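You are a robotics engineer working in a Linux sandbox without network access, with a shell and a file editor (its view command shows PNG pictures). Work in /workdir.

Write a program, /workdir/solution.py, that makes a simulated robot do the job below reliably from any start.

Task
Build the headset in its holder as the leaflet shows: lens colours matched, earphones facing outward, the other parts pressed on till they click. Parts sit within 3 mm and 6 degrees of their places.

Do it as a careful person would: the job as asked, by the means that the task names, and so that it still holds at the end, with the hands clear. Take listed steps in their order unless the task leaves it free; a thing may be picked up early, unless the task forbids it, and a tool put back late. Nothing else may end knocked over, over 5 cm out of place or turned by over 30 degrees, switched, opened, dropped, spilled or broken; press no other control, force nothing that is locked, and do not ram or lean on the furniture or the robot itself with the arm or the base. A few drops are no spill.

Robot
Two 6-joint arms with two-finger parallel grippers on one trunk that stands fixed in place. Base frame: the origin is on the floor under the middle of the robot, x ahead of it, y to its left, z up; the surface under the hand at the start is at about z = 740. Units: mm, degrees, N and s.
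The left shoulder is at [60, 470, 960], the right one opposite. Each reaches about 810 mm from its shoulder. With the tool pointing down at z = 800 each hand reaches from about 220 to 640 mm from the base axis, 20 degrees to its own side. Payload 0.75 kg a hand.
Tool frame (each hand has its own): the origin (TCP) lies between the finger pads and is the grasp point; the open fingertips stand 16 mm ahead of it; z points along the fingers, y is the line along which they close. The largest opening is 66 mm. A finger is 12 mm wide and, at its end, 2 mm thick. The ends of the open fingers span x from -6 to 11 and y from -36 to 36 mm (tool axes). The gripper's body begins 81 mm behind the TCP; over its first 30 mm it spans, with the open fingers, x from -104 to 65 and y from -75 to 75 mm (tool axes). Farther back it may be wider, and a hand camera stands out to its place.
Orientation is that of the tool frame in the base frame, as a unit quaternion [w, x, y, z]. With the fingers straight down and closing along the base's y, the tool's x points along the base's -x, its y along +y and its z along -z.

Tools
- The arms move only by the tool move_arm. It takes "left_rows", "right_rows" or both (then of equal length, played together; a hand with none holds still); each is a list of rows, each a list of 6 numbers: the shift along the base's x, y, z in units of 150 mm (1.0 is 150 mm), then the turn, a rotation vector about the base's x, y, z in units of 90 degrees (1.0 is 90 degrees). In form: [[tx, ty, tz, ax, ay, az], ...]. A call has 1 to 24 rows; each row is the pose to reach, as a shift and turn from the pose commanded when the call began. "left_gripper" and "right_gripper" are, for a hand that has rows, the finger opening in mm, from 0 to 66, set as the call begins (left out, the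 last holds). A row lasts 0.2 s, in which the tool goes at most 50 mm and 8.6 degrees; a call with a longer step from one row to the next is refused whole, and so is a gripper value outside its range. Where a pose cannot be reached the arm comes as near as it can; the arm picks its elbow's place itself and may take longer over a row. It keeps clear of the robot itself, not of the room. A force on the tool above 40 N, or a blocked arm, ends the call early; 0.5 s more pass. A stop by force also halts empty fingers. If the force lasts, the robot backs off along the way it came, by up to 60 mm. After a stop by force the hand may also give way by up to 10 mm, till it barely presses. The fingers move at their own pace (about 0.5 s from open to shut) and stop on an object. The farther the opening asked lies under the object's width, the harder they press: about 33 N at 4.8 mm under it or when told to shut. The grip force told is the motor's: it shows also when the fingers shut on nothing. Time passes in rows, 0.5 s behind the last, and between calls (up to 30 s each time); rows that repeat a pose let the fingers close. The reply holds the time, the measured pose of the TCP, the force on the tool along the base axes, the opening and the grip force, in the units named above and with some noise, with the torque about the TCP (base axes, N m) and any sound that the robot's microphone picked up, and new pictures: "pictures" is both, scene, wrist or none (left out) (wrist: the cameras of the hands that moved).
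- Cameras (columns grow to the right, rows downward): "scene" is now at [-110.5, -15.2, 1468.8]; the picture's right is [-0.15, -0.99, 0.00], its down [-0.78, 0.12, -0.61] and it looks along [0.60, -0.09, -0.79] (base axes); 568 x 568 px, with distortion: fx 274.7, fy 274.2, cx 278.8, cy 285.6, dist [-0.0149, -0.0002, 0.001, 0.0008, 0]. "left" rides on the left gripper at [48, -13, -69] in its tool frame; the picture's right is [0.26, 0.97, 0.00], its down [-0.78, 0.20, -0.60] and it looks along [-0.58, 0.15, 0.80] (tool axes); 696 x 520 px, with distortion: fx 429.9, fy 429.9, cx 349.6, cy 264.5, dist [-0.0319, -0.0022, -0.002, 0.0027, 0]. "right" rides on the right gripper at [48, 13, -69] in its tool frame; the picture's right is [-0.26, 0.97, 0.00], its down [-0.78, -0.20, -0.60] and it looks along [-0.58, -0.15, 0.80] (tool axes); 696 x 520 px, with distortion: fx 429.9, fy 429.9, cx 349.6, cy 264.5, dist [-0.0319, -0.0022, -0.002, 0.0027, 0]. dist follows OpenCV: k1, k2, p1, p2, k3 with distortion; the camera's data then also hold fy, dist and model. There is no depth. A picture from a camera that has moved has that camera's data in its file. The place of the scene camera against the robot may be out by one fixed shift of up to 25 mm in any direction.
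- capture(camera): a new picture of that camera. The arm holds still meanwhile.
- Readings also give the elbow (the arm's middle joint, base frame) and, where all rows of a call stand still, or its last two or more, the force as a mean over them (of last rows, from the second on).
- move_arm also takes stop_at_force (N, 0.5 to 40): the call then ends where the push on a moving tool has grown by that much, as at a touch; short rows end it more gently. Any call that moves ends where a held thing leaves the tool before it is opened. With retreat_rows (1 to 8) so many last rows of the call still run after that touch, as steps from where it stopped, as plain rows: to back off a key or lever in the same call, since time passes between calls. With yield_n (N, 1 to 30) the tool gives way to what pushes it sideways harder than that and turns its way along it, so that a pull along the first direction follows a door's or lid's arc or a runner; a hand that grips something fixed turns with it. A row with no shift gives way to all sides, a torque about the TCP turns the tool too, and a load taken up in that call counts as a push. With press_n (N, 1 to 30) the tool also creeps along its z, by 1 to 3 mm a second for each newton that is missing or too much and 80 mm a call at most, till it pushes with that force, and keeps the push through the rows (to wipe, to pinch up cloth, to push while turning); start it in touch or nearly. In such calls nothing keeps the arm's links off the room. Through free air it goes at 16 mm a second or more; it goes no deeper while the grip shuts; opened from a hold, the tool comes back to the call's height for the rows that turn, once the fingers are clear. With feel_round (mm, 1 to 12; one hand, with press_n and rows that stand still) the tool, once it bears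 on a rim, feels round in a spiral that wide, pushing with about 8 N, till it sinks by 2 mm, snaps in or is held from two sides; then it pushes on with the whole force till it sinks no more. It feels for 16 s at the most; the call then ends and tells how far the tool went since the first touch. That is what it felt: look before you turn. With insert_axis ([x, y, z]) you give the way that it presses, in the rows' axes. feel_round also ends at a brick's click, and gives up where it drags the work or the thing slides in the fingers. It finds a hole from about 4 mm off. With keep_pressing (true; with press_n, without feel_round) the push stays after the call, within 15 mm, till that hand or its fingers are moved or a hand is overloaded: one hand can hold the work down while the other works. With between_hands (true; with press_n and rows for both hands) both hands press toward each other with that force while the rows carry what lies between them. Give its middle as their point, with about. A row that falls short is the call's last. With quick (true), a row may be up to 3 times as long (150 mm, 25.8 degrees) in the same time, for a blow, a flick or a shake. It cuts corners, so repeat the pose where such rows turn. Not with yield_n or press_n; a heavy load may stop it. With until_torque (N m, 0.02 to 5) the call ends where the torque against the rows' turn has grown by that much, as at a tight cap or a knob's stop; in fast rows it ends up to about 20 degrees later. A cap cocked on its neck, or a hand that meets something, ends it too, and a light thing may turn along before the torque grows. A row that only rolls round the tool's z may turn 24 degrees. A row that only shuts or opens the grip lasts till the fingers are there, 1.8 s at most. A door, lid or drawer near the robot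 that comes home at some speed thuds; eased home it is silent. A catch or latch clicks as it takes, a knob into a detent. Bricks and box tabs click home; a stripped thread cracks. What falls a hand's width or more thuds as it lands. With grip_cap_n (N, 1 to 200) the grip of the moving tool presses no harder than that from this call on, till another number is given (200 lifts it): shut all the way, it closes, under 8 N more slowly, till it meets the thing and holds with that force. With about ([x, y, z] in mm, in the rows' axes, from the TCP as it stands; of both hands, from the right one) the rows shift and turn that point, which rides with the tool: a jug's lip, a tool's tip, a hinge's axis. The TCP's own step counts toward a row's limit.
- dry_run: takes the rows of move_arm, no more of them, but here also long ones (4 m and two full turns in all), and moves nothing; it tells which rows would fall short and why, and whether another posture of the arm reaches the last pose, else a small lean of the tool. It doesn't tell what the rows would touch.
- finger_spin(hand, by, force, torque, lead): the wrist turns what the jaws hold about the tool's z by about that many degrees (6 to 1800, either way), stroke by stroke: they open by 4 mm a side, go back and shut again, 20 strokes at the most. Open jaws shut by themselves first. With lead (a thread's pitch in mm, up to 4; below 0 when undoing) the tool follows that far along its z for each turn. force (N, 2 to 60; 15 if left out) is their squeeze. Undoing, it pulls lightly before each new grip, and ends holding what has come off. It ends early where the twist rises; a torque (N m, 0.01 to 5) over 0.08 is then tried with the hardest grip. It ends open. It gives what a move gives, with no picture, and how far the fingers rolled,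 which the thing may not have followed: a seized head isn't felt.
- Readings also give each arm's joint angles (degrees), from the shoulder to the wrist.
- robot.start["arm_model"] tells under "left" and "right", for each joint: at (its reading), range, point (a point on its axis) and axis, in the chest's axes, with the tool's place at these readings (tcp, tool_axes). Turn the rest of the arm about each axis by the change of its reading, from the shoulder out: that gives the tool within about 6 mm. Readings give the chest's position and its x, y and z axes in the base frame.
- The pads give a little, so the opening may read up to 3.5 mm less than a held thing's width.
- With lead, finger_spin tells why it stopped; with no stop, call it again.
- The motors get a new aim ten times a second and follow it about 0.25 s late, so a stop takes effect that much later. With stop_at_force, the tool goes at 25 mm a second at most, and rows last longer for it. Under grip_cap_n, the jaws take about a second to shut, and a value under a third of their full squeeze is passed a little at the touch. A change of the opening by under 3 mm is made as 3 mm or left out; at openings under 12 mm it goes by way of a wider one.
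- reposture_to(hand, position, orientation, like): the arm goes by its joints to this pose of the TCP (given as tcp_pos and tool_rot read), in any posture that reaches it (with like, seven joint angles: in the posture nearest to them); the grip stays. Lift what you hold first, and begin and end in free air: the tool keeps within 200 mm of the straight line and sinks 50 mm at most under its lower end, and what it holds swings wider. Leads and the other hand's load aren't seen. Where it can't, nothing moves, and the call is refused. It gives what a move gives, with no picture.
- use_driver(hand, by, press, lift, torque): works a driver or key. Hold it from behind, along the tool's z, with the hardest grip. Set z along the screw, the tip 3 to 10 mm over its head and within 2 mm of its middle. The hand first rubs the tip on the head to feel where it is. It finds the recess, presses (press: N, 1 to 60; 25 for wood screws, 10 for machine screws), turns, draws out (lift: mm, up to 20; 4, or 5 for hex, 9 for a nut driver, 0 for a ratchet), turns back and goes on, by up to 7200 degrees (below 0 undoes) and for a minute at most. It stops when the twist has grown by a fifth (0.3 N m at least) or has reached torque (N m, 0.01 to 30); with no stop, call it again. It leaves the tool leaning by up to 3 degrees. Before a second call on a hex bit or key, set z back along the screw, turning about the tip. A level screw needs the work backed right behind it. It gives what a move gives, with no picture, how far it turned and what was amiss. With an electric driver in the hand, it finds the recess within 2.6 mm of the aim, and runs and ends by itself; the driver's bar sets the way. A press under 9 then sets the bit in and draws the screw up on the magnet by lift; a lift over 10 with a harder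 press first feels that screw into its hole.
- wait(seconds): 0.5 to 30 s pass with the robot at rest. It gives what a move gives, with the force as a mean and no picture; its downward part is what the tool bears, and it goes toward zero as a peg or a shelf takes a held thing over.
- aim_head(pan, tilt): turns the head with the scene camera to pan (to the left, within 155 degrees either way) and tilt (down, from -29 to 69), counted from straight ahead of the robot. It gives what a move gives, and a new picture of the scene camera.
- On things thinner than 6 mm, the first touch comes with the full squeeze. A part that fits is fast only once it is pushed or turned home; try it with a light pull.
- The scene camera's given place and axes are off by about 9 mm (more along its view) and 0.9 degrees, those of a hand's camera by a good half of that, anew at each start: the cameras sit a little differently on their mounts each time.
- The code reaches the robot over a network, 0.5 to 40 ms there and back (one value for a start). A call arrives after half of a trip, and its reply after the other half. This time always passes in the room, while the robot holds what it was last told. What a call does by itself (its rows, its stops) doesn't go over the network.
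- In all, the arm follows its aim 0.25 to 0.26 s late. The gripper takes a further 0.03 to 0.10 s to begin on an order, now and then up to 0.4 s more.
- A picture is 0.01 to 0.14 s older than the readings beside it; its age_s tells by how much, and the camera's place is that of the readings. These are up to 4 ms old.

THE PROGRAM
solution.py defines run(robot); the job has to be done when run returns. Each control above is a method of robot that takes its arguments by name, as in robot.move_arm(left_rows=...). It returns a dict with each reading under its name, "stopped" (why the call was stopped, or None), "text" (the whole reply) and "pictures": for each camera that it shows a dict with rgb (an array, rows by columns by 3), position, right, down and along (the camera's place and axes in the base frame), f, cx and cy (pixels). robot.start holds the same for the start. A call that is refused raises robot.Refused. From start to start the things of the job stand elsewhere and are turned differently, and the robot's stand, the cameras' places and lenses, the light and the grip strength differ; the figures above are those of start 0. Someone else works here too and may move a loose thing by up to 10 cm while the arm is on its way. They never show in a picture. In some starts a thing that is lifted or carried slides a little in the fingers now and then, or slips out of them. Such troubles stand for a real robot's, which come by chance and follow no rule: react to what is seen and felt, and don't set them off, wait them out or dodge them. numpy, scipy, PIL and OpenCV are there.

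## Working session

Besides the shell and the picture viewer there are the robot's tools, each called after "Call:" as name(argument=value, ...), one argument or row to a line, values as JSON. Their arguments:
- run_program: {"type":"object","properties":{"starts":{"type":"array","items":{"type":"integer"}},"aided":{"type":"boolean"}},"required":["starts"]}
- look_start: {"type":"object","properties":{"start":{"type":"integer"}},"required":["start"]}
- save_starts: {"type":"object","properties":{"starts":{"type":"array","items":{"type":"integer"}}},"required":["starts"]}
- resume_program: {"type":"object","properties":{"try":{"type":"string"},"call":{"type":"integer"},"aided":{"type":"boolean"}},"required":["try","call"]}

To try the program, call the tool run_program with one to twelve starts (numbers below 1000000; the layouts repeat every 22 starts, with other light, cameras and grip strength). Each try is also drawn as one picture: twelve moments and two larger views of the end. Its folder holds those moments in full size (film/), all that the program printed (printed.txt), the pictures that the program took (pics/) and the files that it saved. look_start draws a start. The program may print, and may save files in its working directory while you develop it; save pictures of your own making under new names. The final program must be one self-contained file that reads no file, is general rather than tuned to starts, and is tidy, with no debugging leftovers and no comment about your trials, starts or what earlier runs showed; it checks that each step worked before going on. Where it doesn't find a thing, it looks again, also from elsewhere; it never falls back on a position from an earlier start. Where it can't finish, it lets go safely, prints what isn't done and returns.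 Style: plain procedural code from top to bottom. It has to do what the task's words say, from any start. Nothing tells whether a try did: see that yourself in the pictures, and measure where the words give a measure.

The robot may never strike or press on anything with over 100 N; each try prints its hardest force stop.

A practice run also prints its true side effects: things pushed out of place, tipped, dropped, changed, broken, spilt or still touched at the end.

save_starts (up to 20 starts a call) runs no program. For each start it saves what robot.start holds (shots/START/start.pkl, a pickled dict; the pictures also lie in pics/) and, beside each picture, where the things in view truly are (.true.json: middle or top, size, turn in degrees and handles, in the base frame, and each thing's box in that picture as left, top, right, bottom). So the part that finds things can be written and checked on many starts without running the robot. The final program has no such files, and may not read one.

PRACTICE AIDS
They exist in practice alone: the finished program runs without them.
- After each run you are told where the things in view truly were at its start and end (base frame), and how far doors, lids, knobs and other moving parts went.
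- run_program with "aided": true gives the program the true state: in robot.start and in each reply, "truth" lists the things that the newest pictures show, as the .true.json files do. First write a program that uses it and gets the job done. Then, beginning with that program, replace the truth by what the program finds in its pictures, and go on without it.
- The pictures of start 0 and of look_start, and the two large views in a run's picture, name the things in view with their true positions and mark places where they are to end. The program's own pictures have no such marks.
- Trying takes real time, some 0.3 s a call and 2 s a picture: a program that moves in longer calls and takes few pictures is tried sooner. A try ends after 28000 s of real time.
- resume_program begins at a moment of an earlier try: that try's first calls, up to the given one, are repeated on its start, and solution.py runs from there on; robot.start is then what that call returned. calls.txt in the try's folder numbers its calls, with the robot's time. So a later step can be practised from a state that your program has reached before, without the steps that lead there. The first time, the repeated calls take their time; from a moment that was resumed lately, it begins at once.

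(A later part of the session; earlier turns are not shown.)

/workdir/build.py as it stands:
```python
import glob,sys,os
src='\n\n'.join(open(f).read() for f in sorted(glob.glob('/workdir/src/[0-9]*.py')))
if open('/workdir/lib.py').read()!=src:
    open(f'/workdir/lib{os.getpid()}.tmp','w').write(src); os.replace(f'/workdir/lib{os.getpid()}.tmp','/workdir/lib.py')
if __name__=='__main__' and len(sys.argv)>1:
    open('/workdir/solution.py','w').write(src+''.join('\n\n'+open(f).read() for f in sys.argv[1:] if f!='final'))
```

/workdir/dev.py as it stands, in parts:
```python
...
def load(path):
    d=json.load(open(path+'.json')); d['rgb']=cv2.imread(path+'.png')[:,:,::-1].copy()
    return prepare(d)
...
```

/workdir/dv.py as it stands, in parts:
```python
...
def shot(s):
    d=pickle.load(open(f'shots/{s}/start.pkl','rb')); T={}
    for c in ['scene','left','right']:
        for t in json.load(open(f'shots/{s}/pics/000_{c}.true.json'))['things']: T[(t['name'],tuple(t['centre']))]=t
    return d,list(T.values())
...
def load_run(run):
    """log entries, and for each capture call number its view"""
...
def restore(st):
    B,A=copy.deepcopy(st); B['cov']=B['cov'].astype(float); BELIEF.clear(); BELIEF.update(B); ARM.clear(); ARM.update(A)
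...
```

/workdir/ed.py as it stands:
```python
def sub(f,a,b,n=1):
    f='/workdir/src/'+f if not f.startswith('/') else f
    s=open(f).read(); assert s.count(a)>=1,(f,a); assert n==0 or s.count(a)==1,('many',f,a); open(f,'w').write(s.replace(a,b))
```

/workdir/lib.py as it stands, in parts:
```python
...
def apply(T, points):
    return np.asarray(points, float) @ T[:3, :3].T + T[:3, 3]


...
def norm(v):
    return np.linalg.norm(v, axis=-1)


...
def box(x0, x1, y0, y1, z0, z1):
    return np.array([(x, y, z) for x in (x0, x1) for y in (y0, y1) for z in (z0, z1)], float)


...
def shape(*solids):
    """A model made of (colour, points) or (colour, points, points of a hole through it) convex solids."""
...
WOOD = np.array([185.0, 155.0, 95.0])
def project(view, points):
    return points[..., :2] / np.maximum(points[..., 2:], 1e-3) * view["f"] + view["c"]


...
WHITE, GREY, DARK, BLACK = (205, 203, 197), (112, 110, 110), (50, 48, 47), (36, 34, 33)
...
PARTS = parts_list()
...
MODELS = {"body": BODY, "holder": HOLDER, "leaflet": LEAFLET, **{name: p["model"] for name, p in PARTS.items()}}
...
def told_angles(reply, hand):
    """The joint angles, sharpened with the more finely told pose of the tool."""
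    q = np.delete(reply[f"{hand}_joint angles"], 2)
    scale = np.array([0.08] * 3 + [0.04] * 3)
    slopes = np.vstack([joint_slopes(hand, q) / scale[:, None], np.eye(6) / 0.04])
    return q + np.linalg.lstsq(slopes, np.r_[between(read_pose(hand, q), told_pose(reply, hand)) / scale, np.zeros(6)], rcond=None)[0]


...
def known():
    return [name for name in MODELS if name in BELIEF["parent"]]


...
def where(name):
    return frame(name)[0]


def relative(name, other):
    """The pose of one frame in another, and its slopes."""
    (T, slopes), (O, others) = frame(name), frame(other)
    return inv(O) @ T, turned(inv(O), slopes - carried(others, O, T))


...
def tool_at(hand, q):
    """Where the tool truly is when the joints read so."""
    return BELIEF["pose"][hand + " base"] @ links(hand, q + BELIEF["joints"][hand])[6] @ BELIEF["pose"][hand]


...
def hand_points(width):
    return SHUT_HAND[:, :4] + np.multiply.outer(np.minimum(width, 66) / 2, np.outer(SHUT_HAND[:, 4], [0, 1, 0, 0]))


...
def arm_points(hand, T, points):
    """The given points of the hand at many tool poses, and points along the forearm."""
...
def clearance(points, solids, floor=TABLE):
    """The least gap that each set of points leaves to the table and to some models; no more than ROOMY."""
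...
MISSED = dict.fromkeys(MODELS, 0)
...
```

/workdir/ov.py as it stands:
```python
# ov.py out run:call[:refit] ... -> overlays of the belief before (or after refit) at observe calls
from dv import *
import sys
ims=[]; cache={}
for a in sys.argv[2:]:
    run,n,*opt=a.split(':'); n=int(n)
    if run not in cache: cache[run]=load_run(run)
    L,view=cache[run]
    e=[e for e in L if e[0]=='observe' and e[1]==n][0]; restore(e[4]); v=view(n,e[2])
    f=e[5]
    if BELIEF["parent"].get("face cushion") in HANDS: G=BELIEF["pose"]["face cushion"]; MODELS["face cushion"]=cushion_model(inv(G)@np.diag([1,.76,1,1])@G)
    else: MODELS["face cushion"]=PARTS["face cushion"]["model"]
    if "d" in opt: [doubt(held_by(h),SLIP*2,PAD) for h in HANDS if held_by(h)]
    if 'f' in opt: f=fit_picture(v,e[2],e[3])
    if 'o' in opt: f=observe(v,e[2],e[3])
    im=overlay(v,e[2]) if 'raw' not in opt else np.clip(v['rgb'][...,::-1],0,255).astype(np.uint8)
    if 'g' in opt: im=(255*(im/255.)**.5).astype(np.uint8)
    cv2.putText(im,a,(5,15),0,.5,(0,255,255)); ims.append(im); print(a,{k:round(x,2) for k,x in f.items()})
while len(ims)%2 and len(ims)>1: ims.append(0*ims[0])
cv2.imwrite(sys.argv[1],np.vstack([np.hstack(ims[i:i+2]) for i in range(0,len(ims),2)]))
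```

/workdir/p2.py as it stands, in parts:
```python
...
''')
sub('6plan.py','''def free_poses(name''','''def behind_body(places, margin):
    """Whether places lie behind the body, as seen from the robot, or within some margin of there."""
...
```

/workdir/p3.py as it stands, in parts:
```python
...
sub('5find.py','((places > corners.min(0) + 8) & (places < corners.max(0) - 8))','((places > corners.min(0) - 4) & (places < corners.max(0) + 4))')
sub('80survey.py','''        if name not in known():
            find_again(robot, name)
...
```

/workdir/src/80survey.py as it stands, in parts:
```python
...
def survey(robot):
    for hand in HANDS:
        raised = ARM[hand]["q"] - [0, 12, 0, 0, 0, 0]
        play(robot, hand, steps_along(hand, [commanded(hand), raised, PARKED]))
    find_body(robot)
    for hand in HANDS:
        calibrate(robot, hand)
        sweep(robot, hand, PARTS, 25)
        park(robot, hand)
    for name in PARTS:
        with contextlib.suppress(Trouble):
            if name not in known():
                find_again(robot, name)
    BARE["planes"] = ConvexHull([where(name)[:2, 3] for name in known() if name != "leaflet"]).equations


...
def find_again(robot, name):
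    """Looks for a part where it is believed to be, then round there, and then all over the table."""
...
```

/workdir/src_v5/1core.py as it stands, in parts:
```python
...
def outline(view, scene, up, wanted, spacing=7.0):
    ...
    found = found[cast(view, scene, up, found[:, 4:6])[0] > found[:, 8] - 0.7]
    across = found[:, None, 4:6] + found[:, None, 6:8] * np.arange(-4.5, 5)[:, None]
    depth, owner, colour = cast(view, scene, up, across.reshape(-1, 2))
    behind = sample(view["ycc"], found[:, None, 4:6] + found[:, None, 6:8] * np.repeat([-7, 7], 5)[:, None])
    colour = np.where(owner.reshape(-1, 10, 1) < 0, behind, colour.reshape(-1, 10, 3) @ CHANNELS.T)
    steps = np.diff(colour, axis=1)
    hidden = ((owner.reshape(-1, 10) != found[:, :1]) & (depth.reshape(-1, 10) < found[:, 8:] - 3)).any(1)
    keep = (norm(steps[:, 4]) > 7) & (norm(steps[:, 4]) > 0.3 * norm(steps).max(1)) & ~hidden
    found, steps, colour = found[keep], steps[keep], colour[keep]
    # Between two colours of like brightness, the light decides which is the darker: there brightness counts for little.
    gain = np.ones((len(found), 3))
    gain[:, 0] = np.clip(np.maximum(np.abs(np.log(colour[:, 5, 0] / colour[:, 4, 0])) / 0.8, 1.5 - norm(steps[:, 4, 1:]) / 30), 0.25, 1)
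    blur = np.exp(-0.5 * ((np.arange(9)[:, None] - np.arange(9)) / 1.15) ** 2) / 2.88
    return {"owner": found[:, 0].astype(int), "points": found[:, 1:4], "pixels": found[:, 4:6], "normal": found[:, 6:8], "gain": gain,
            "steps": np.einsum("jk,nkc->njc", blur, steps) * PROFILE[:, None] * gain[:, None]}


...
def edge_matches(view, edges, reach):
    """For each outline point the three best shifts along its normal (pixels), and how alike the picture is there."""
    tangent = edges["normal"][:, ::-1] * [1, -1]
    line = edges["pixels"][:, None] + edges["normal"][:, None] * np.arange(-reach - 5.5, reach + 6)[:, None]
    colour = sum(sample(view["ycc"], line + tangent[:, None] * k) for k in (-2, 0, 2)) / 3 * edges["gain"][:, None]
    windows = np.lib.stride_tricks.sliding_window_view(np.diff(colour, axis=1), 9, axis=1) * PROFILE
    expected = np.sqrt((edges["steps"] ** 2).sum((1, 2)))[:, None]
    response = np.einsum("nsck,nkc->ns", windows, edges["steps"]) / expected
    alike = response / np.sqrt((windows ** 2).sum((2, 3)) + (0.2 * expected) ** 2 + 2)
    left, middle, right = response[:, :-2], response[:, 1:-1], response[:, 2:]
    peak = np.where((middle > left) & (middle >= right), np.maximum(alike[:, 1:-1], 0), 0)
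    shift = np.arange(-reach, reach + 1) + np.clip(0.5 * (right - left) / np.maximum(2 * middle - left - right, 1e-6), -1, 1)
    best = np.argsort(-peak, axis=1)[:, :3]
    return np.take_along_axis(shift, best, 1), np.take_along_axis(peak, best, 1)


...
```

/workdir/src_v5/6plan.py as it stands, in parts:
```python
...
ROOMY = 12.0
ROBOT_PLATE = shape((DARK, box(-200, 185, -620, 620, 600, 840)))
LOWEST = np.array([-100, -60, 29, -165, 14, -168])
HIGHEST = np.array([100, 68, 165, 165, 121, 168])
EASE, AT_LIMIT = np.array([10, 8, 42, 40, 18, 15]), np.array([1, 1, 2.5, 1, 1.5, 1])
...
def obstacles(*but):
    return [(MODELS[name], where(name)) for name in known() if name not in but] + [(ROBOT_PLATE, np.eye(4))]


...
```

View /workdir/runs/024_start118/film.png

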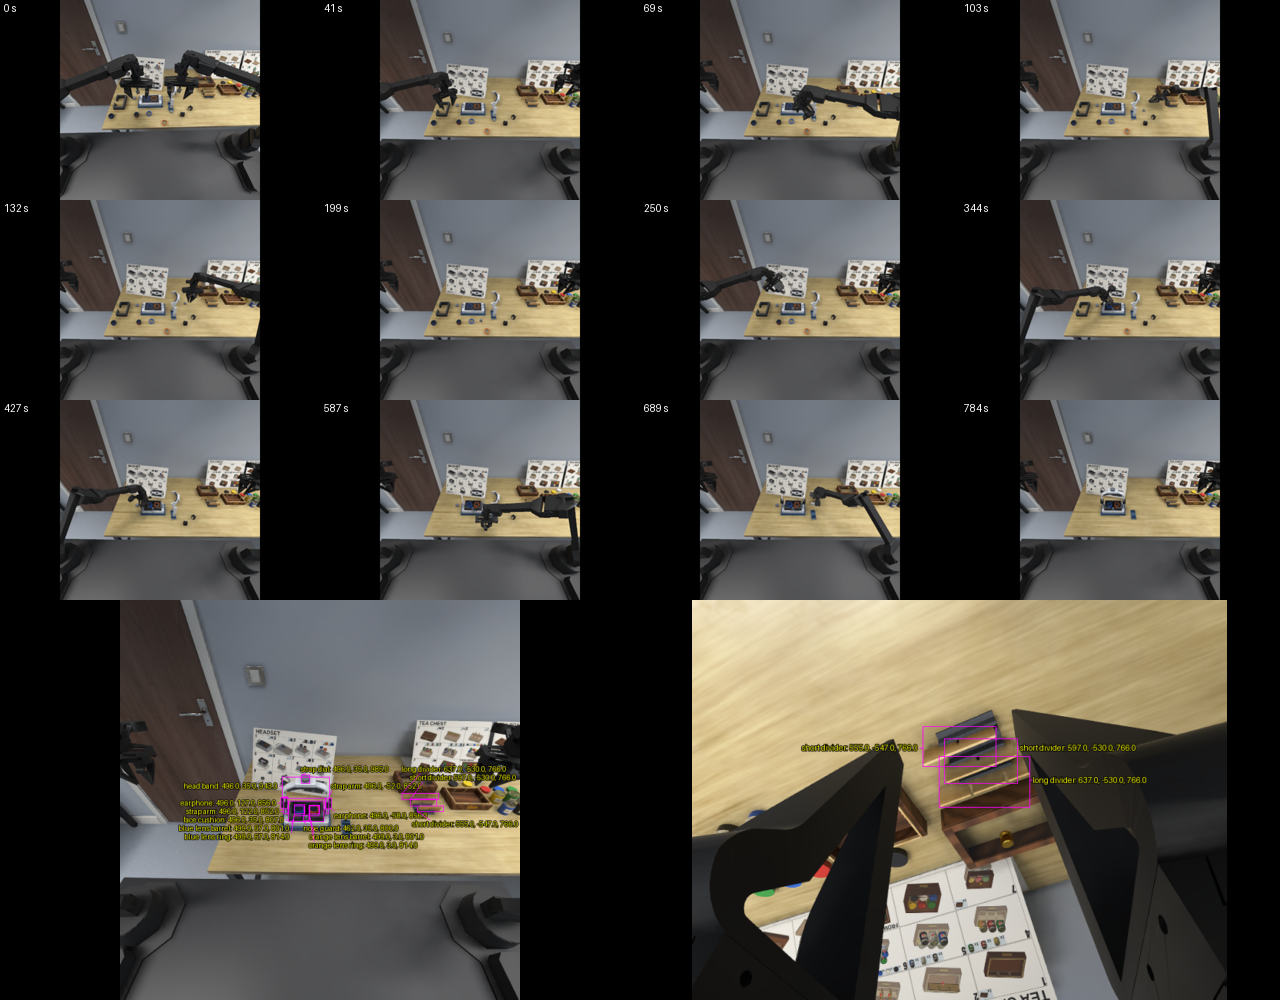

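```bash
cd /workdir && cat > t_nb.py <<'E'
import sys
from dv import *
for run in sorted(sum([glob.glob(f'runs/{a}*') for a in sys.argv[1:]],[])):
    run=run.split('/')[1]
    L=pickle.load(open(f'runs/{run}/log.pkl','rb'))
    st=[e for e in L if e[0]=='mark'][0][3]; restore(st); B=where('body')
    NB=[(shape((WOOD,box(45,300,-900,-525,0,55))),B)]
    prev=None; out=[]
    for e in L:
        if e[0]=='call' and 'right_tcp_pos' in e[4]:
            q=told_angles(e[4],'right')
            if prev is not None and norm(q-prev)>.5:
                T=np.array([tool_at('right',x) for x in np.linspace(prev,q,8)])
                g=clearance(arm_points('right',T,hand_points(66)),NB,0).min()
                if g<11: out.append((e[1],round(g)))
            prev=q
    print(run,out)
E
OMP_NUM_THREADS=1 python3 t_nb.py 024 023 022; sed -n 18,60p runs/024_start118/notes.txt | cut -c1-220
```

```text
022_start66 []
022_start67 []
022_start69 []
022_start72 []
022_start73 []
022_start75 []
022_start78 []
022_start80 []
022_start81 []
022_start84 []
022_start85 []
[32 55] obs right camera {'right': 0.74}
[32 55] obs right camera {'right': 0.74}
[32 55] obs right camera {'right': 0.56}
[32 55] obs right camera {'right': 0.75}
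[32 55] obs right camera {'right': 0.55}
[32 55] obs right camera {'right': 0.73}
[32 55] obs right camera {'right': 0.69}
[32 55] obs right camera {'right': 0.7}
[32 55] obs right camera {'right': 0.72}
[34 57] obs right camera {'body': 0.82, 'holder': 0.83, 'face cushion': 0.63, 'right strap ar': 0.8, 'left strap arm': 0.79, 'blue lens ring': 0.84, 'orange lens ba': 0.0, 'nose guard': 0.37}
[36 64] obs right camera {'body': 0.81, 'holder': 0.82, 'orange lens ba': 0.79, 'head band': 0.57}
[38 67] obs right camera {'body': 0.78, 'head band': 0.75, 'holder': 0.8, 'blue lens ring': 0.74, 'right strap ar': 0.82}
[40 69] obs right camera {'body': 0.79, 'holder': 0.84, 'orange lens ri': 0.79, 'left strap arm': 0.83, 'right strap ar': 0.78, 'left earphone': 0.84, 'blue lens ring': 0.83, 'nose guard': 0.65, 'head band': 0.71}
[41 75] missing []
[41 75] MARK surveyed
[41 75] MARK build nose guard
[41 75] PLAN nose guard 11.34 right 646 None [ 500. -228.  747.] 
[41 75] TAKE nose guard right 646 lean 20
[43 82] obs right camera {'holder': 0.78, 'left earphone': 0.81, 'left strap arm': 0.8, 'head band': 0.74, 'nose guard': 0.4}
[45 83] obs right camera {'holder': 0.79, 'left strap arm': 0.74, 'head band': 0.66, 'left earphone': 0.71, 'nose guard': 0.35}
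[50 88] obs right camera {'holder': 0.76, 'left strap arm': 0.75, 'left earphone': 0.69, 'head band': 0.7, 'nose guard': 0.34}
[50 88] obs right camera {'holder': 0.77, 'left strap arm': 0.79, 'nose guard': 0.46, 'left earphone': 0.71, 'head band': 0.7}
[50 88]  grip 0.46 21.3 [ 391. -141.  786.]  
[52 92] obs right camera {'holder': 0.85, 'head band': 0.73, 'nose guard': 0.4}
[52 92] obs right camera {'holder': 0.85, 'head band': 0.73, 'nose guard': 0.32}
[52 92]  grip 0.4 21.3 [ 499. -241.  781.]  
[56 98]  let go [ 500. -238.  745.]  
[57 98] obs right camera {'head band': 0.62, 'holder': 0.79, 'right strap ar': 0.78, 'nose guard': 0.4}
[57 98] FIND nose guard [ 500. -238.  747.]  
[59 100] obs right camera {'holder': 0.78, 'right strap ar': 0.75, 'right earphone': 0.69, 'body': 0.64, 'nose guard': 0.6}
[61 103] obs right camera {'holder': 0.82, 'left strap arm': 0.76, 'orange lens ri': 0.82, 'nose guard': 0.52, 'right strap ar': 0.8, 'right earphone': 0.73}
[61 103]  found [ 497. -240.  747.]   tilt 89
[61 103] PLAN nose guard 7.16 right 389 None [320.  90. 740.] 
[61 103] TAKE nose guard right 389 lean 37
[63 108] obs right camera {'holder': 0.84, 'left earphone': 0.63, 'nose guard': 0.35}
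[63 108] TROUBLE the nose guard isn't where it was
[67 112] FIND nose guard [ 497. -240.  747.]  
[69 113] obs right camera {'head band': 0.74, 'holder': 0.84, 'left strap arm': 0.8, 'right earphone': 0.62, 'right strap ar': 0.75, 'nose guard': 0.45, 'left earphone': 0.85}
[71 118] obs right camera {'head band': 0.64, 'right earphone': 0.79, 'holder': 0.82, 'nose guard': 0.85, 'left strap arm': 0.81}
[71 118]  found [ 499. -239.  747.]   tilt 89
[71 118] MARK build nose guard
[71 118] PLAN nose guard 9.31 right 288 None [ 500. -228.  747.] 
[71 118] TAKE nose guard right 288 lean 0Traceback (most recent call last):
  File "/workdir/t_nb.py", line 6, in <module>
    st=[e for e in L if e[0]=='mark'][0][3]; restore(st); B=where('body')
       ~~~~~~~~~~~~~~~~~~~~~~~~~~~~~~^^^
IndexError: list index out of range
```

```bash
cd /workdir && cat > t_nb2.py <<'E'
from dv import *
seen={}
for s in range(40):
    try: d,TR=shot(s)
    except Exception: continue
    b=[t for t in TR if t['name']=='headset body'][0]
    for t in TR:
        if t['name'] not in PARTS and t['name'] not in('earphone','strap arm','headset body'):
            seen.setdefault((t['name'],tuple(np.round(np.array(t['centre'])-[*b['centre'][:2],740]).astype(int).tolist()),tuple(t.get('size',()))),[]).append(s)
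for k,v in sorted(seen.items()): print(k,v)
E
OMP_NUM_THREADS=1 python3 t_nb2.py | cut -c1-150
```

```text
Traceback (most recent call last):
  File "/workdir/t_nb2.py", line 6, in <module>
    b=[t for t in TR if t['name']=='headset body'][0]
      ~~~~~~~~~~~~~~~~~~~~~~~~~~~~~~~~~~~~~~~~~~~~^^^
IndexError: list index out of range
```

```bash
cd /workdir && sed -i "s/    st=\[e for e in L if e\[0\]=='mark'\]\[0\]\[3\]/    if not [e for e in L if e[0]=='mark']: continue\n    st=[e for e in L if e[0]=='mark'][0][3]/" t_nb.py && OMP_NUM_THREADS=1 python3 t_nb.py 024 023 | grep -v '\[\]'; sed -i "s/    b=\[t for t in TR if t\['name'\]=='headset body'\]\[0\]/    b=[t for t in TR if t['name']=='headset body']\n    if not b: continue\n    b=b[0]/" t_nb2.py; OMP_NUM_THREADS=1 python3 t_nb2.py | cut -c1-130; sed -n 60,85p runs/024_start118/notes.txt | cut -c1-200
```

```text
024_start118 [(85, -12), (87, -12)]
('leaflet', (204, -106, 133), (420.0, 193.0, 265.0)) [29]
('leaflet', (268, -134, 133), (420.0, 193.0, 265.0)) [2, 24]
('leaflet', (284, 51, 133), (420.0, 193.0, 265.0)) [38]
('leaflet', (310, 67, 133), (420.0, 193.0, 265.0)) [0, 22]
('short divider', (60, -565, 26), (111.0, 4.0, 44.0)) [3, 25, 39]
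('short divider', (100, -565, 26), (111.0, 4.0, 44.0)) [3, 25, 39]
[71 118] TAKE nose guard right 288 lean 0
[73 122] obs right camera {'head band': 0.68, 'holder': 0.76, 'nose guard': 0.69, 'right strap ar': 0.75}
[75 124] obs right camera {'holder': 0.84, 'head band': 0.61, 'nose guard': 0.0}
[78 127] TROUBLE the fingers missed the nose guard
[82 131] FIND nose guard [ 499. -239.  747.]  
[84 132] obs right camera {'holder': 0.75, 'left strap arm': 0.79, 'right strap ar': 0.69, 'right earphone': 0.7, 'body': 0.62, 'head band': 0.82, 'nose guard': 0.2}
[86 138] obs right camera {'body': 0.71, 'holder': 0.79, 'head band': 0.59, 'right strap ar': 0.75, 'left strap arm': 0.8, 'orange lens ri': 0.82, 'orange lens ba': 0.69, 'blue lens barr': 0.48, 'blue
[88 145] obs right camera {'head band': 0.66, 'nose guard': 0.81}
[88 145]  found [ 586. -265.  747.]   tilt 89
[88 145] MARK build nose guard
[88 145] PLAN nose guard 9.41 right 431 None [ 500. -228.  747.] 
[88 145] TAKE nose guard right 431 lean 7
[90 151] obs right camera {'head band': 0.68, 'nose guard': 0.72}
[92 153] obs right camera {'nose guard': 0.74, 'head band': 0.64}
[99 159] obs right camera {'nose guard': 0.79, 'head band': 0.33}
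[99 159]  grip 0.79 21.0 [ 584. -266.  781.]  
[101 162] obs right camera {'nose guard': 0.7}
[101 162]  grip 0.7 21.0 [ 499. -241.  779.]  
[106 168]  let go [ 502. -240.  747.]  
[107 168] obs right camera {'nose guard': 0.66}
[107 168] PLAN nose guard 6.84 right 390 None [380. -30. 740.] 
[107 168] TAKE nose guard right 390 lean 45
[109 174] obs right camera {'nose guard': 0.75, 'left earphone': 0.63}
[111 175] obs right camera {'nose guard': 0.69, 'holder': 0.68}
[119 182] obs right camera {'holder': 0.83, 'nose guard': 0.74, 'left strap arm': 0.76, 'head band': 0.29, 'left earphone': 0.37}
[119 182]  grip 0.74 21.0 [ 499. -239.  784.]  
```

```bash
cd /workdir && cat > t_nb3.py <<'E'
from dv import *
NB=shape((WOOD,box(35,290,-1100,-485,0,55)),(WOOD,box(270,450,-1100,-520,0,270)))
ims=[]
for run in ('024_start118','024_start114','024_start110','024_start111'):
    L,view=load_run(run)
    e=[e for e in L if e[0]=='mark'][0]; restore(e[3]); v=view(3,'scene')
    T=relative('body','scene camera')[0]
    im=np.clip(v['rgb'][...,::-1],0,255).astype(np.uint8); im=cv2.resize(im,None,fx=4,fy=4,interpolation=cv2.INTER_CUBIC)
    for a,b,_,_ in NB['edges']:
        p=(project(v,apply(T,[a,b]))+.5)*4-.5
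        cv2.line(im,tuple(p[0].astype(int).tolist()),tuple(p[1].astype(int).tolist()),(0,0,255),1)
    c=(project(v,apply(T,[[180,-750,60]]))[0]*4).astype(int)
    x0=min(max(c[0]-450,0),im.shape[1]-900); y0=max(c[1]-300,0)
    ims.append(im[y0:y0+560,x0:x0+900])
cv2.imwrite('v/a.png',np.vstack([np.hstack(ims[:2]),np.hstack(ims[2:])]))
E
OMP_NUM_THREADS=1 python3 t_nb3.py
```

```text
(no output)
```

View /workdir/v/a.png

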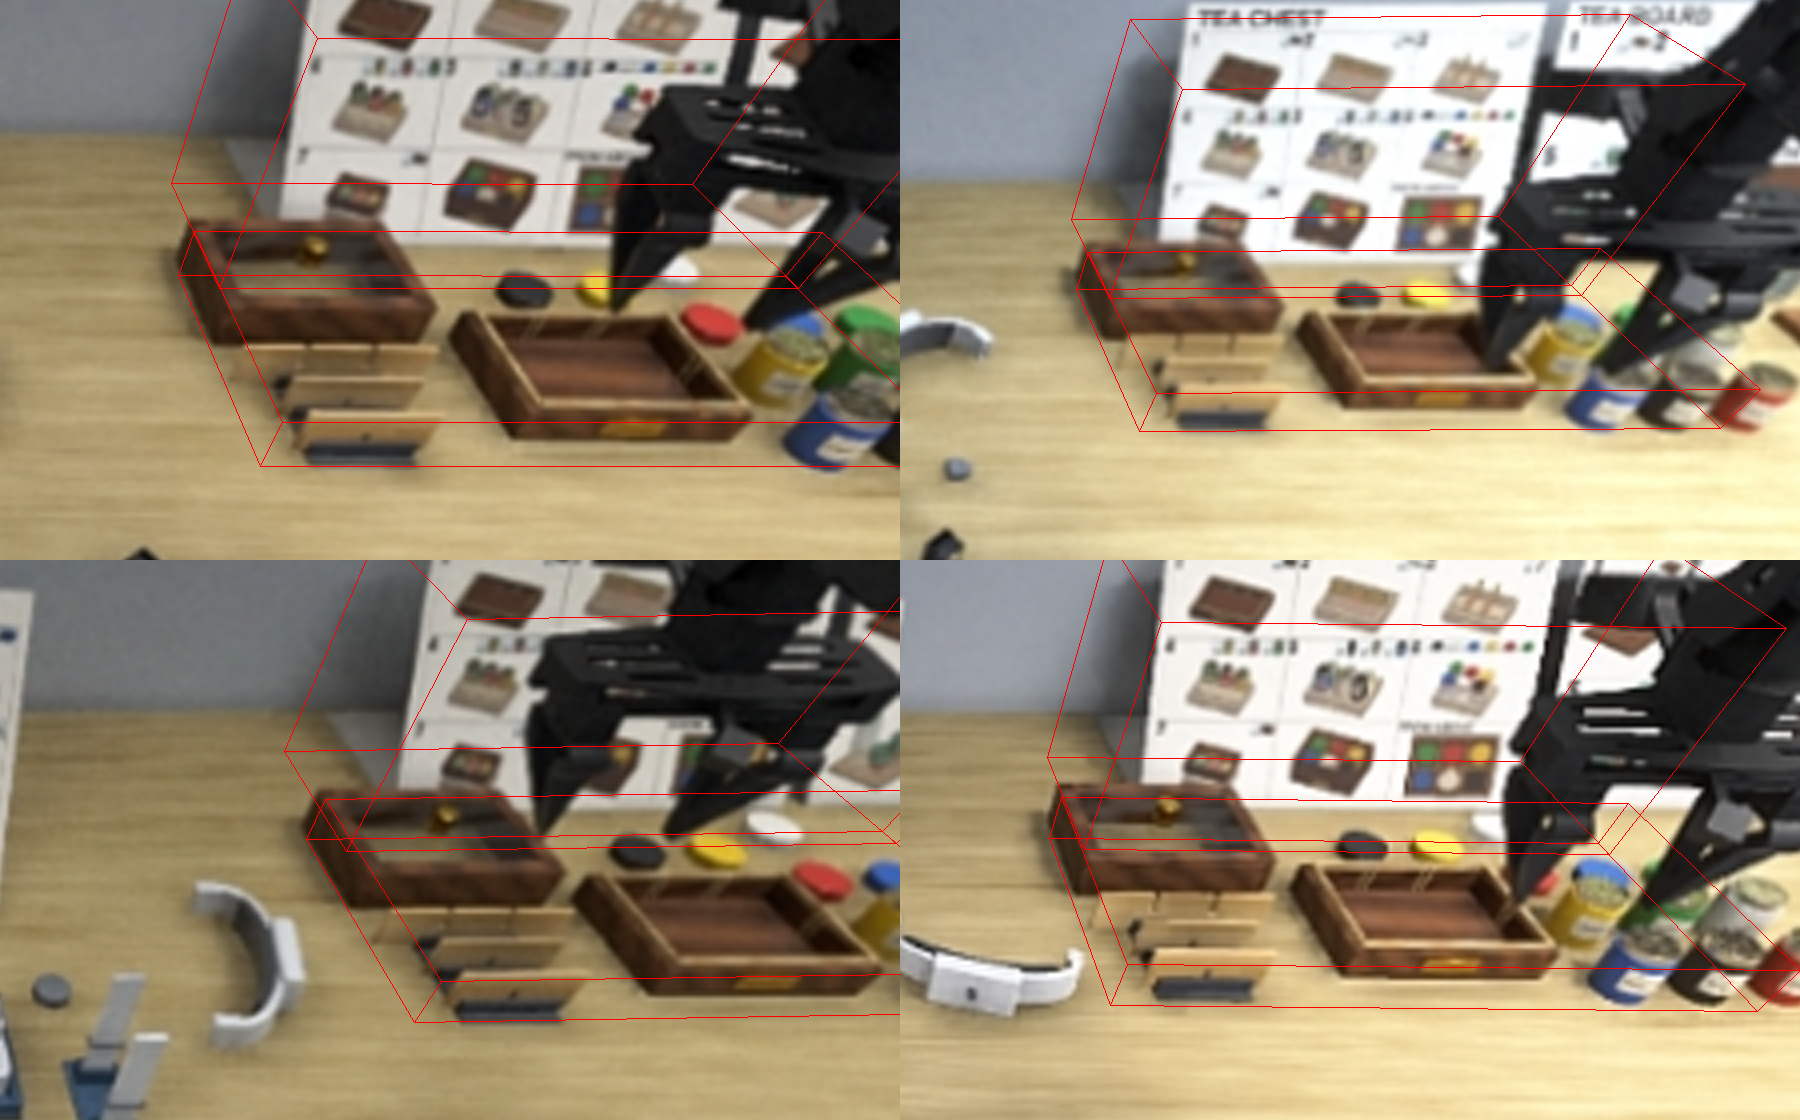

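```bash
cd /workdir && python3 - <<'E'
from ed import sub
sub('6plan.py','''ROBOT_PLATE = shape((DARK, box(-200, 185, -620, 620, 600, 840)))
''','''ROBOT_PLATE = shape((DARK, box(-200, 185, -620, 620, 600, 840)))
NEXT_WORKPLACE = shape((DARK, box(30, 320, -1200, -470, 0, 70)), (DARK, box(290, 450, -1200, -540, 0, 275)))
''')
sub('6plan.py','''    return [(MODELS[name], where(name)) for name in known() if name not in but] + [(ROBOT_PLATE, np.eye(4))]''','''    """The known things, but for some; the robot's own plate; and the other kit that stands on the table to the right."""
    fixed = [(ROBOT_PLATE, np.eye(4))] + ([(NEXT_WORKPLACE, where("body"))] if known() else [])
    return [(MODELS[name], where(name)) for name in known() if name not in but] + fixed''')
sub('80survey.py','''    for name in PARTS:
        with contextlib.suppress(Trouble):
            if name not in known():
                find_again(robot, name)''','''    for name in 2 * list(PARTS):
        with contextlib.suppress(Trouble):
            if name not in known() or MISSED[name] > 1:
                find_again(robot, name)''')
E
awk -F'[][ ]' '($2>=256 && $2<=320) || ($2>=480 && $2<=540)' runs/024_start114/notes.txt | cut -c1-210; OMP_NUM_THREADS=1 python3 ov.py v/a.png 024_start114:262:o 024_start114:281:o 024_start114:303:o 024_start114:488:o
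```

```text
[256 418]   bear r 6 [4. 2. 9.] [ 0.  -0.6  1.2 -0.2 -0.8  1.1]  
[258 421] MARK build left strap arm
[258 421] PLAN left strap arm 11.53 right 96 None [465. -92. 748.] 
[258 421] TAKE left strap arm right 96 lean 89
[262 433] obs right camera {'face cushion': 0.7, 'head band': 0.73, 'left earphone': 0.82, 'left strap arm': 0.23}
[262 433] TROUBLE the left strap arm isn't where it was
[266 438] FIND left strap arm [ 515. -142.  808.]  
[268 442] obs right camera {'holder': 0.82, 'left strap arm': 0.8, 'head band': 0.73, 'right strap ar': 0.81, 'left earphone': 0.76, 'strap dial': 0.8, 'body': 0.36, 'face cushion': 0.38}
[270 446] obs right camera {'holder': 0.74, 'face cushion': 0.44, 'right strap ar': 0.65, 'left strap arm': 0.78, 'body': 0.63, 'left earphone': 0.83, 'right earphone': 0.84, 'blue lens ring': 0.81, 'orange len
[270 446]  found [ 515. -142.  808.]   tilt 0
[270 446] MARK build left strap arm
[270 446] PLAN left strap arm 11.93 right 288 None [465. -92. 748.] 
[270 446] TAKE left strap arm right 288 lean 89
[273 456] obs right camera {'left strap arm': 0.11}
[275 458] obs right camera {'left strap arm': 0.28}
[281 463] obs right camera {'left strap arm': 0.32}
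[281 463] obs right camera {'left strap arm': 0.34}
[281 463]  grip 0.32 22.7 [ 515. -142.  845.]  
[281 463] TROUBLE the left strap arm doesn't sit right in the fingers
[284 466] PUT BACK left strap arm
[284 466] INSERT left strap arm right lean 89 [  53.   50.  103. -122.   73.  158.]
[286 467] obs right camera {'left strap arm': 0.37}
[286 467] obs right camera {'left strap arm': 0.37}
[286 467]  grip 0.37 22.7 [ 0.   0.3 40.9 -0.1 -0.   0.1]  
[286 467]  catch [1. 1.]
[288 468] obs right camera {'left strap arm': 0.31}
[290 472]   bear r 4 [-2. -4.  7.] [-2.5 -2.1 19.2 -6.3  6.   0. ]  
[291 474]   bear r 4 [-3. -3.  3.] [-0.8 -1.8 13.8 -6.6  7.1 -0.1]  
[292 476]   bear r 6 [4. 2. 3.] [-0.9 -0.2 10.7 -0.2  1.4 -0.1]  
[293 476] obs right camera {'left strap arm': 0.34}
[293 476] obs right camera {'left strap arm': 0.34}
[293 476]  grip 0.34 22.7 [-0.9 -0.2 10.7 -0.2  1.4 -0.1]  
[294 479]   bear r 7 [-1. -2.  5.] [-2.8 -1.7  0.5 -0.5  1.  -0.2]  
[295 480]   bear r 4 [ 2. -1. -0.] [-1.1 -0.1  0.5 -0.1  0.5 -0.2]  
[296 482]   bear r 6 [-3. -3.  9.] [ 1.2  0.9  0.2  0.1 -0.2 -0.3]  
[297 482] obs right camera {'left strap arm': 0.33}
[297 482] obs right camera {'left strap arm': 0.33}
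[297 482]  grip 0.33 22.7 [ 1.2  0.9  0.2  0.1 -0.2 -0.3]  
[299 486]  let go [ 1.3  0.9  0.3  0.1 -0.2 -0.4]  
[299 486] FIND left strap arm [ 515. -141.  808.]  
[301 490] obs right camera {'holder': 0.81, 'head band': 0.64, 'left strap arm': 0.79, 'right strap ar': 0.75, 'strap dial': 0.79, 'body': 0.34}
[303 494] obs right camera {'holder': 0.74, 'face cushion': 0.47, 'right strap ar': 0.65, 'left strap arm': 0.78, 'body': 0.66, 'right earphone': 0.83, 'nose guard': 0.6, 'orange lens ri': 0.83, 'left earphone'
[303 494]  found [ 508. -141.  808.]   tilt 7
[303 494] MARK build left strap arm
[303 494] PLAN left strap arm 12.05 right 98 None [465. -92. 748.] 
[303 494] TAKE left strap arm right 98 lean 82
[306 504] obs right camera {'face cushion': 0.55, 'head band': 0.74, 'left earphone': 0.57, 'body': 0.58, 'left strap arm': 0.38}
[308 505] obs right camera {'left strap arm': 0.5, 'face cushion': 0.6, 'head band': 0.75, 'body': 0.64}
[313 510] obs right camera {'left strap arm': 0.5, 'head band': 0.67}
[313 510] obs right camera {'left strap arm': 0.51, 'head band': 0.68}
[313 510]  grip 0.5 22.7 [ 510. -139.  845.]  
[316 517] obs right camera {'left strap arm': 0.64}
[316 517]  grip 0.64 22.7 [409. -58. 782.]  
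[320 522]  let go [411. -57. 748.]  
[480 768]   bear r 6 [-6. -8.  5.] [ 0.4  0.3  0.1  0.   0.2 -0.1]  
[481 768] obs right camera {'face cushion': 0.45, 'right strap ar': 0.62, 'body': 0.45, 'right earphone': 0.49, 'blue lens ring': 0.8, 'head band': 0.67, 'holder': 0.78, 'blue lens barr': 0.73, 'orange lens ri'
[481 768] obs right camera {'face cushion': 0.45, 'right strap ar': 0.62, 'body': 0.45, 'right earphone': 0.48, 'blue lens ring': 0.8, 'head band': 0.67, 'holder': 0.78, 'blue lens barr': 0.73, 'orange lens ri'
[481 768]  grip 0.49 22.7 [ 0.4  0.6 -0.3 -0.1  0.   0.1]  
[483 772]  let go [ 0.7  1.3 -0.8  0.1 -0.1  0.2]  
[484 772] obs right camera {'face cushion': 0.52, 'blue lens ring': 0.83, 'right strap ar': 0.61, 'right earphone': 0.57, 'holder': 0.8, 'orange lens ri': 0.82, 'head band': 0.74, 'blue lens barr': 0.79, 'orang
[484 772] MARK build head band
[484 772] PLAN head band 10.54 right 620 None [421.  49. 755.] 
[484 772] TAKE head band right 620 lean 37
[487 780] obs right camera {'head band': 0.63, 'holder': 0.69, 'strap dial': 0.61, 'body': 0.38}
[489 783] obs right camera {'head band': 0.54, 'holder': 0.58, 'strap dial': 0.55, 'body': 0.55}
[494 789]   ! move_arm  stopped in row 4 (right hand): the held thing left the tool; the commanded pose is now the measured one
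[494 789] TROUBLE the right arm stopped: stopped in row 4 (right hand): the held thing left the tool; the commanded pose is now the measured one
[498 793] FIND head band [ 714. -219.  826.]  
[500 797] obs right camera {'holder': 0.75, 'strap dial': 0.73}
[502 800] obs right camera {'head band': 0.68, 'holder': 0.55, 'blue lens ring': 0.73, 'orange lens ri': 0.81, 'right strap ar': 0.43, 'body': 0.32, 'face cushion': 0.37}
[502 800]  found [ 732. -206.  761.]   tilt 82
[502 800] FIND head band [ 732. -206.  761.]  
[504 803] obs right camera {'holder': 0.74, 'head band': 0.6, 'body': 0.47, 'strap dial': 0.74}
[506 806] obs right camera {'head band': 0.64, 'holder': 0.77}
[506 806]  found [ 732. -205.  761.]   tilt 82
[506 806] MARK build head band
[506 806] PLAN head band 10.49 right 525 None [421.  49. 755.] 
[506 806] TAKE head band right 525 lean 29
[509 815] obs right camera {'head band': 0.61, 'holder': 0.68, 'strap dial': 0.58, 'body': 0.37}
[511 818] obs right camera {'head band': 0.54, 'holder': 0.61, 'strap dial': 0.56}
[519 825] obs right camera {'head band': 0.56, 'holder': 0.63, 'strap dial': 0.39}
[519 825]  grip 0.56 12.5 [ 733. -206.  786.]  
[521 830] obs right camera {'head band': 0.69}
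[521 830]  grip 0.69 12.5 [408.  90. 793.]  
[526 836]  let go [411.  91. 760.]  
[527 836] obs right camera {'head band': 0.59}
[527 836] PLAN head band 3.02 left 168 body [  0.   0. 160.] 
[527 836] TAKE head band left 168 lean 7
[530 846] obs left camera {'head band': 0.71}
[532 849] obs left camera {'head band': 0.69}
[540 856] obs left camera {'head band': 0.62}
[540 856]  grip 0.62 29.1 [410.  91. 794.]  
[540 856] INSERT head band left lean 89 [  54.   49.   70. -109.   58. -144.]
024_start114:262:o {'face cushion': 0.7, 'head band': 0.73, 'left earphone': 0.82, 'left strap arm': 0.23}
024_start114:281:o {'left strap arm': 0.32}
024_start114:303:o {'holder': 0.74, 'face cushion': 0.47, 'right strap arm': 0.65, 'left strap arm': 0.78, 'body': 0.66, 'right earphone': 0.83, 'nose guard': 0.6, 'orange lens ring': 0.83, 'left earphone': 0.84, 'blue lens ring': 0.83}Traceback (most recent call last):
  File "/workdir/ov.py", line 9, in <module>
    e=[e for e in L if e[0]=='observe' and e[1]==n][0]; restore(e[4]); v=view(n,e[2])
      ~~~~~~~~~~~~~~~~~~~~~~~~~~~~~~~~~~~~~~~~~~~~~^^^
IndexError: list index out of range
```

```bash
cd /workdir && OMP_NUM_THREADS=1 python3 ov.py v/a.png 024_start114:262:o 024_start114:281:o 024_start114:303:o 024_start114:489:o; python3 - <<'E'
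import pickle,numpy as np
L=pickle.load(open('runs/024_start114/log.pkl','rb'))
for e in L:
    if e[0]=='call' and 489<=e[1]<=496 and 'right_tcp_pos' in e[4]: print(e[1],e[4]['clock'],e[4]['right_tcp_pos'],e[4]['right_gripper_width'],e[4]['right_gripper_force'],e[4]['right_ft_force'],e[4].get('heard'))
E
```

```text
024_start114:262:o {'face cushion': 0.7, 'head band': 0.73, 'left earphone': 0.82, 'left strap arm': 0.23}
024_start114:281:o {'left strap arm': 0.32}
024_start114:303:o {'holder': 0.74, 'face cushion': 0.47, 'right strap arm': 0.65, 'left strap arm': 0.78, 'body': 0.66, 'right earphone': 0.83, 'nose guard': 0.6, 'orange lens ring': 0.83, 'left earphone': 0.84, 'blue lens ring': 0.83}
024_start114:489:o {'head band': 0.54, 'holder': 0.58, 'strap dial': 0.55, 'body': 0.55}
490 784.1 [662.6, -158.4, 780.7] 26.6 0.0 [-8.5, -4.9, 2.2] None
491 785.0 [663.8, -153.4, 775.0] 26.6 0.0 [-9.5, -5.0, 2.9] None
492 785.9 [664.4, -154.8, 774.8] 26.6 0.0 [-2.8, -1.2, 0.4] None
493 786.9 [664.3, -154.9, 774.9] 12.5 32.6 [-4.4, -2.4, 0.3] None
494 788.7 [661.7, -155.8, 809.8] 0.0 25.6 [-5.2, -2.6, 0.3] None
495 789.5 [661.7, -155.8, 809.9] 0.0 26.3 [-5.5, -2.7, 0.4] None
496 790.2 [661.8, -155.8, 810.0] 0.0 25.5 [-5.2, -2.7, 0.5] None
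```

View /workdir/v/a.png

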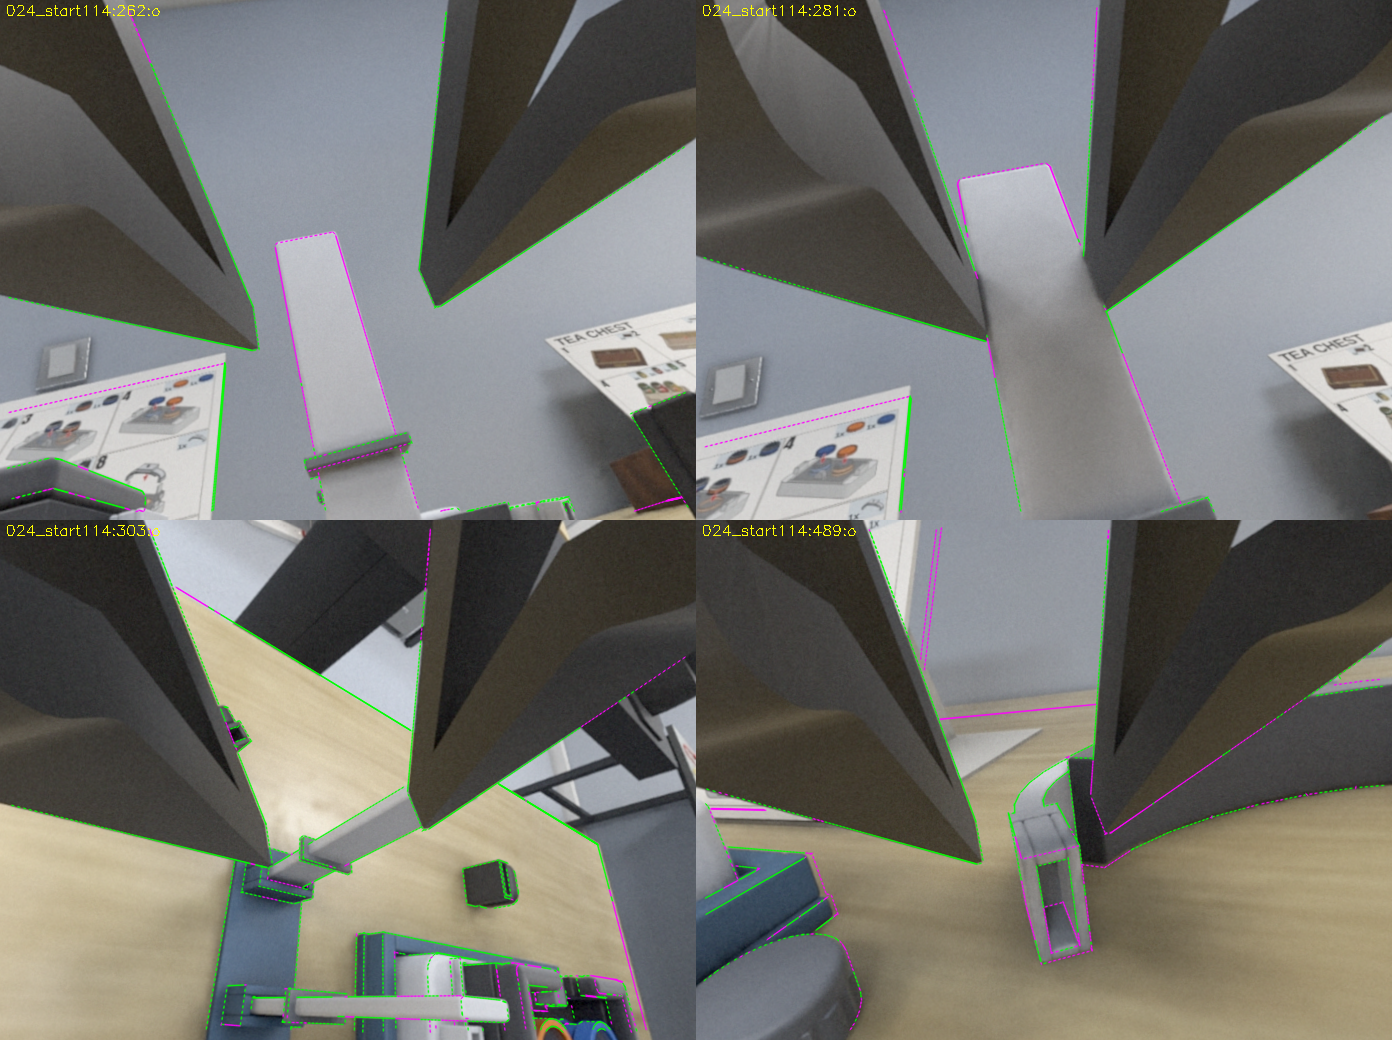

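```bash
cd /workdir && python3 - <<'E'
from ed import sub
sub('1core.py','''    found, steps, colour = found[keep], steps[keep], colour[keep]
    # Between two colours of like brightness, the light decides which is the darker: there brightness counts for little.
    gain = np.ones((len(found), 3))
    gain[:, 0] = np.clip(np.maximum(np.abs(np.log(colour[:, 5, 0] / colour[:, 4, 0])) / 0.8, 1.5 - norm(steps[:, 4, 1:]) / 30), 0.25, 1)
''','''    found, steps, colour, owner = found[keep], steps[keep], colour[keep], owner.reshape(-1, 10)[keep]
    # Between two colours of like brightness, the light decides which is the darker: there brightness counts for little,
    # and before a background of the same hue a step either way will do.
    contrast, hue_step = np.abs(np.log(colour[:, 5, 0] / colour[:, 4, 0])), norm(steps[:, 4, 1:])
    either_way = (owner[:, 4:6] < 0).any(1) & (contrast < 0.5) & (hue_step < 30)
    gain = np.ones((len(found), 3))
    gain[:, 0] = np.where(either_way, 1, np.clip(np.maximum(contrast / 0.8, 1.5 - hue_step / 30), 0.25, 1))
''')
sub('1core.py','''"normal": found[:, 6:8], "gain": gain,
            "steps"''','''"normal": found[:, 6:8], "gain": gain,
            "either way": either_way, "steps"''')
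sub('1core.py','''    alike = response / np.sqrt''','''    response = np.where(edges["either way"][:, None], np.abs(response), response)
    alike = response / np.sqrt''')
E
OMP_NUM_THREADS=1 python3 ov.py v/a.png 024_start114:262:o 024_start114:273:o 024_start114:275:o 024_start114:281:o 024_start114:293:o 024_start114:306:o 023_start92:267:o 023_start92:278:o 023_start92:289:o
```

```text
024_start114:262:o {'face cushion': 0.69, 'head band': 0.76, 'left earphone': 0.82, 'left strap arm': 0.27}
024_start114:273:o {'left strap arm': 0.19}
024_start114:275:o {'left strap arm': 0.28}
024_start114:281:o {'left strap arm': 0.37}
024_start114:293:o {'left strap arm': 0.37}
024_start114:306:o {'left strap arm': 0.49, 'face cushion': 0.56, 'head band': 0.74, 'left earphone': 0.63, 'body': 0.52}
023_start92:267:o {'face cushion': 0.74, 'head band': 0.74, 'left strap arm': 0.22}
023_start92:278:o {'left strap arm': 0.05}
023_start92:289:o {'face cushion': 0.57, 'head band': 0.63, 'body': 0.45, 'left strap arm': 0.26}
```

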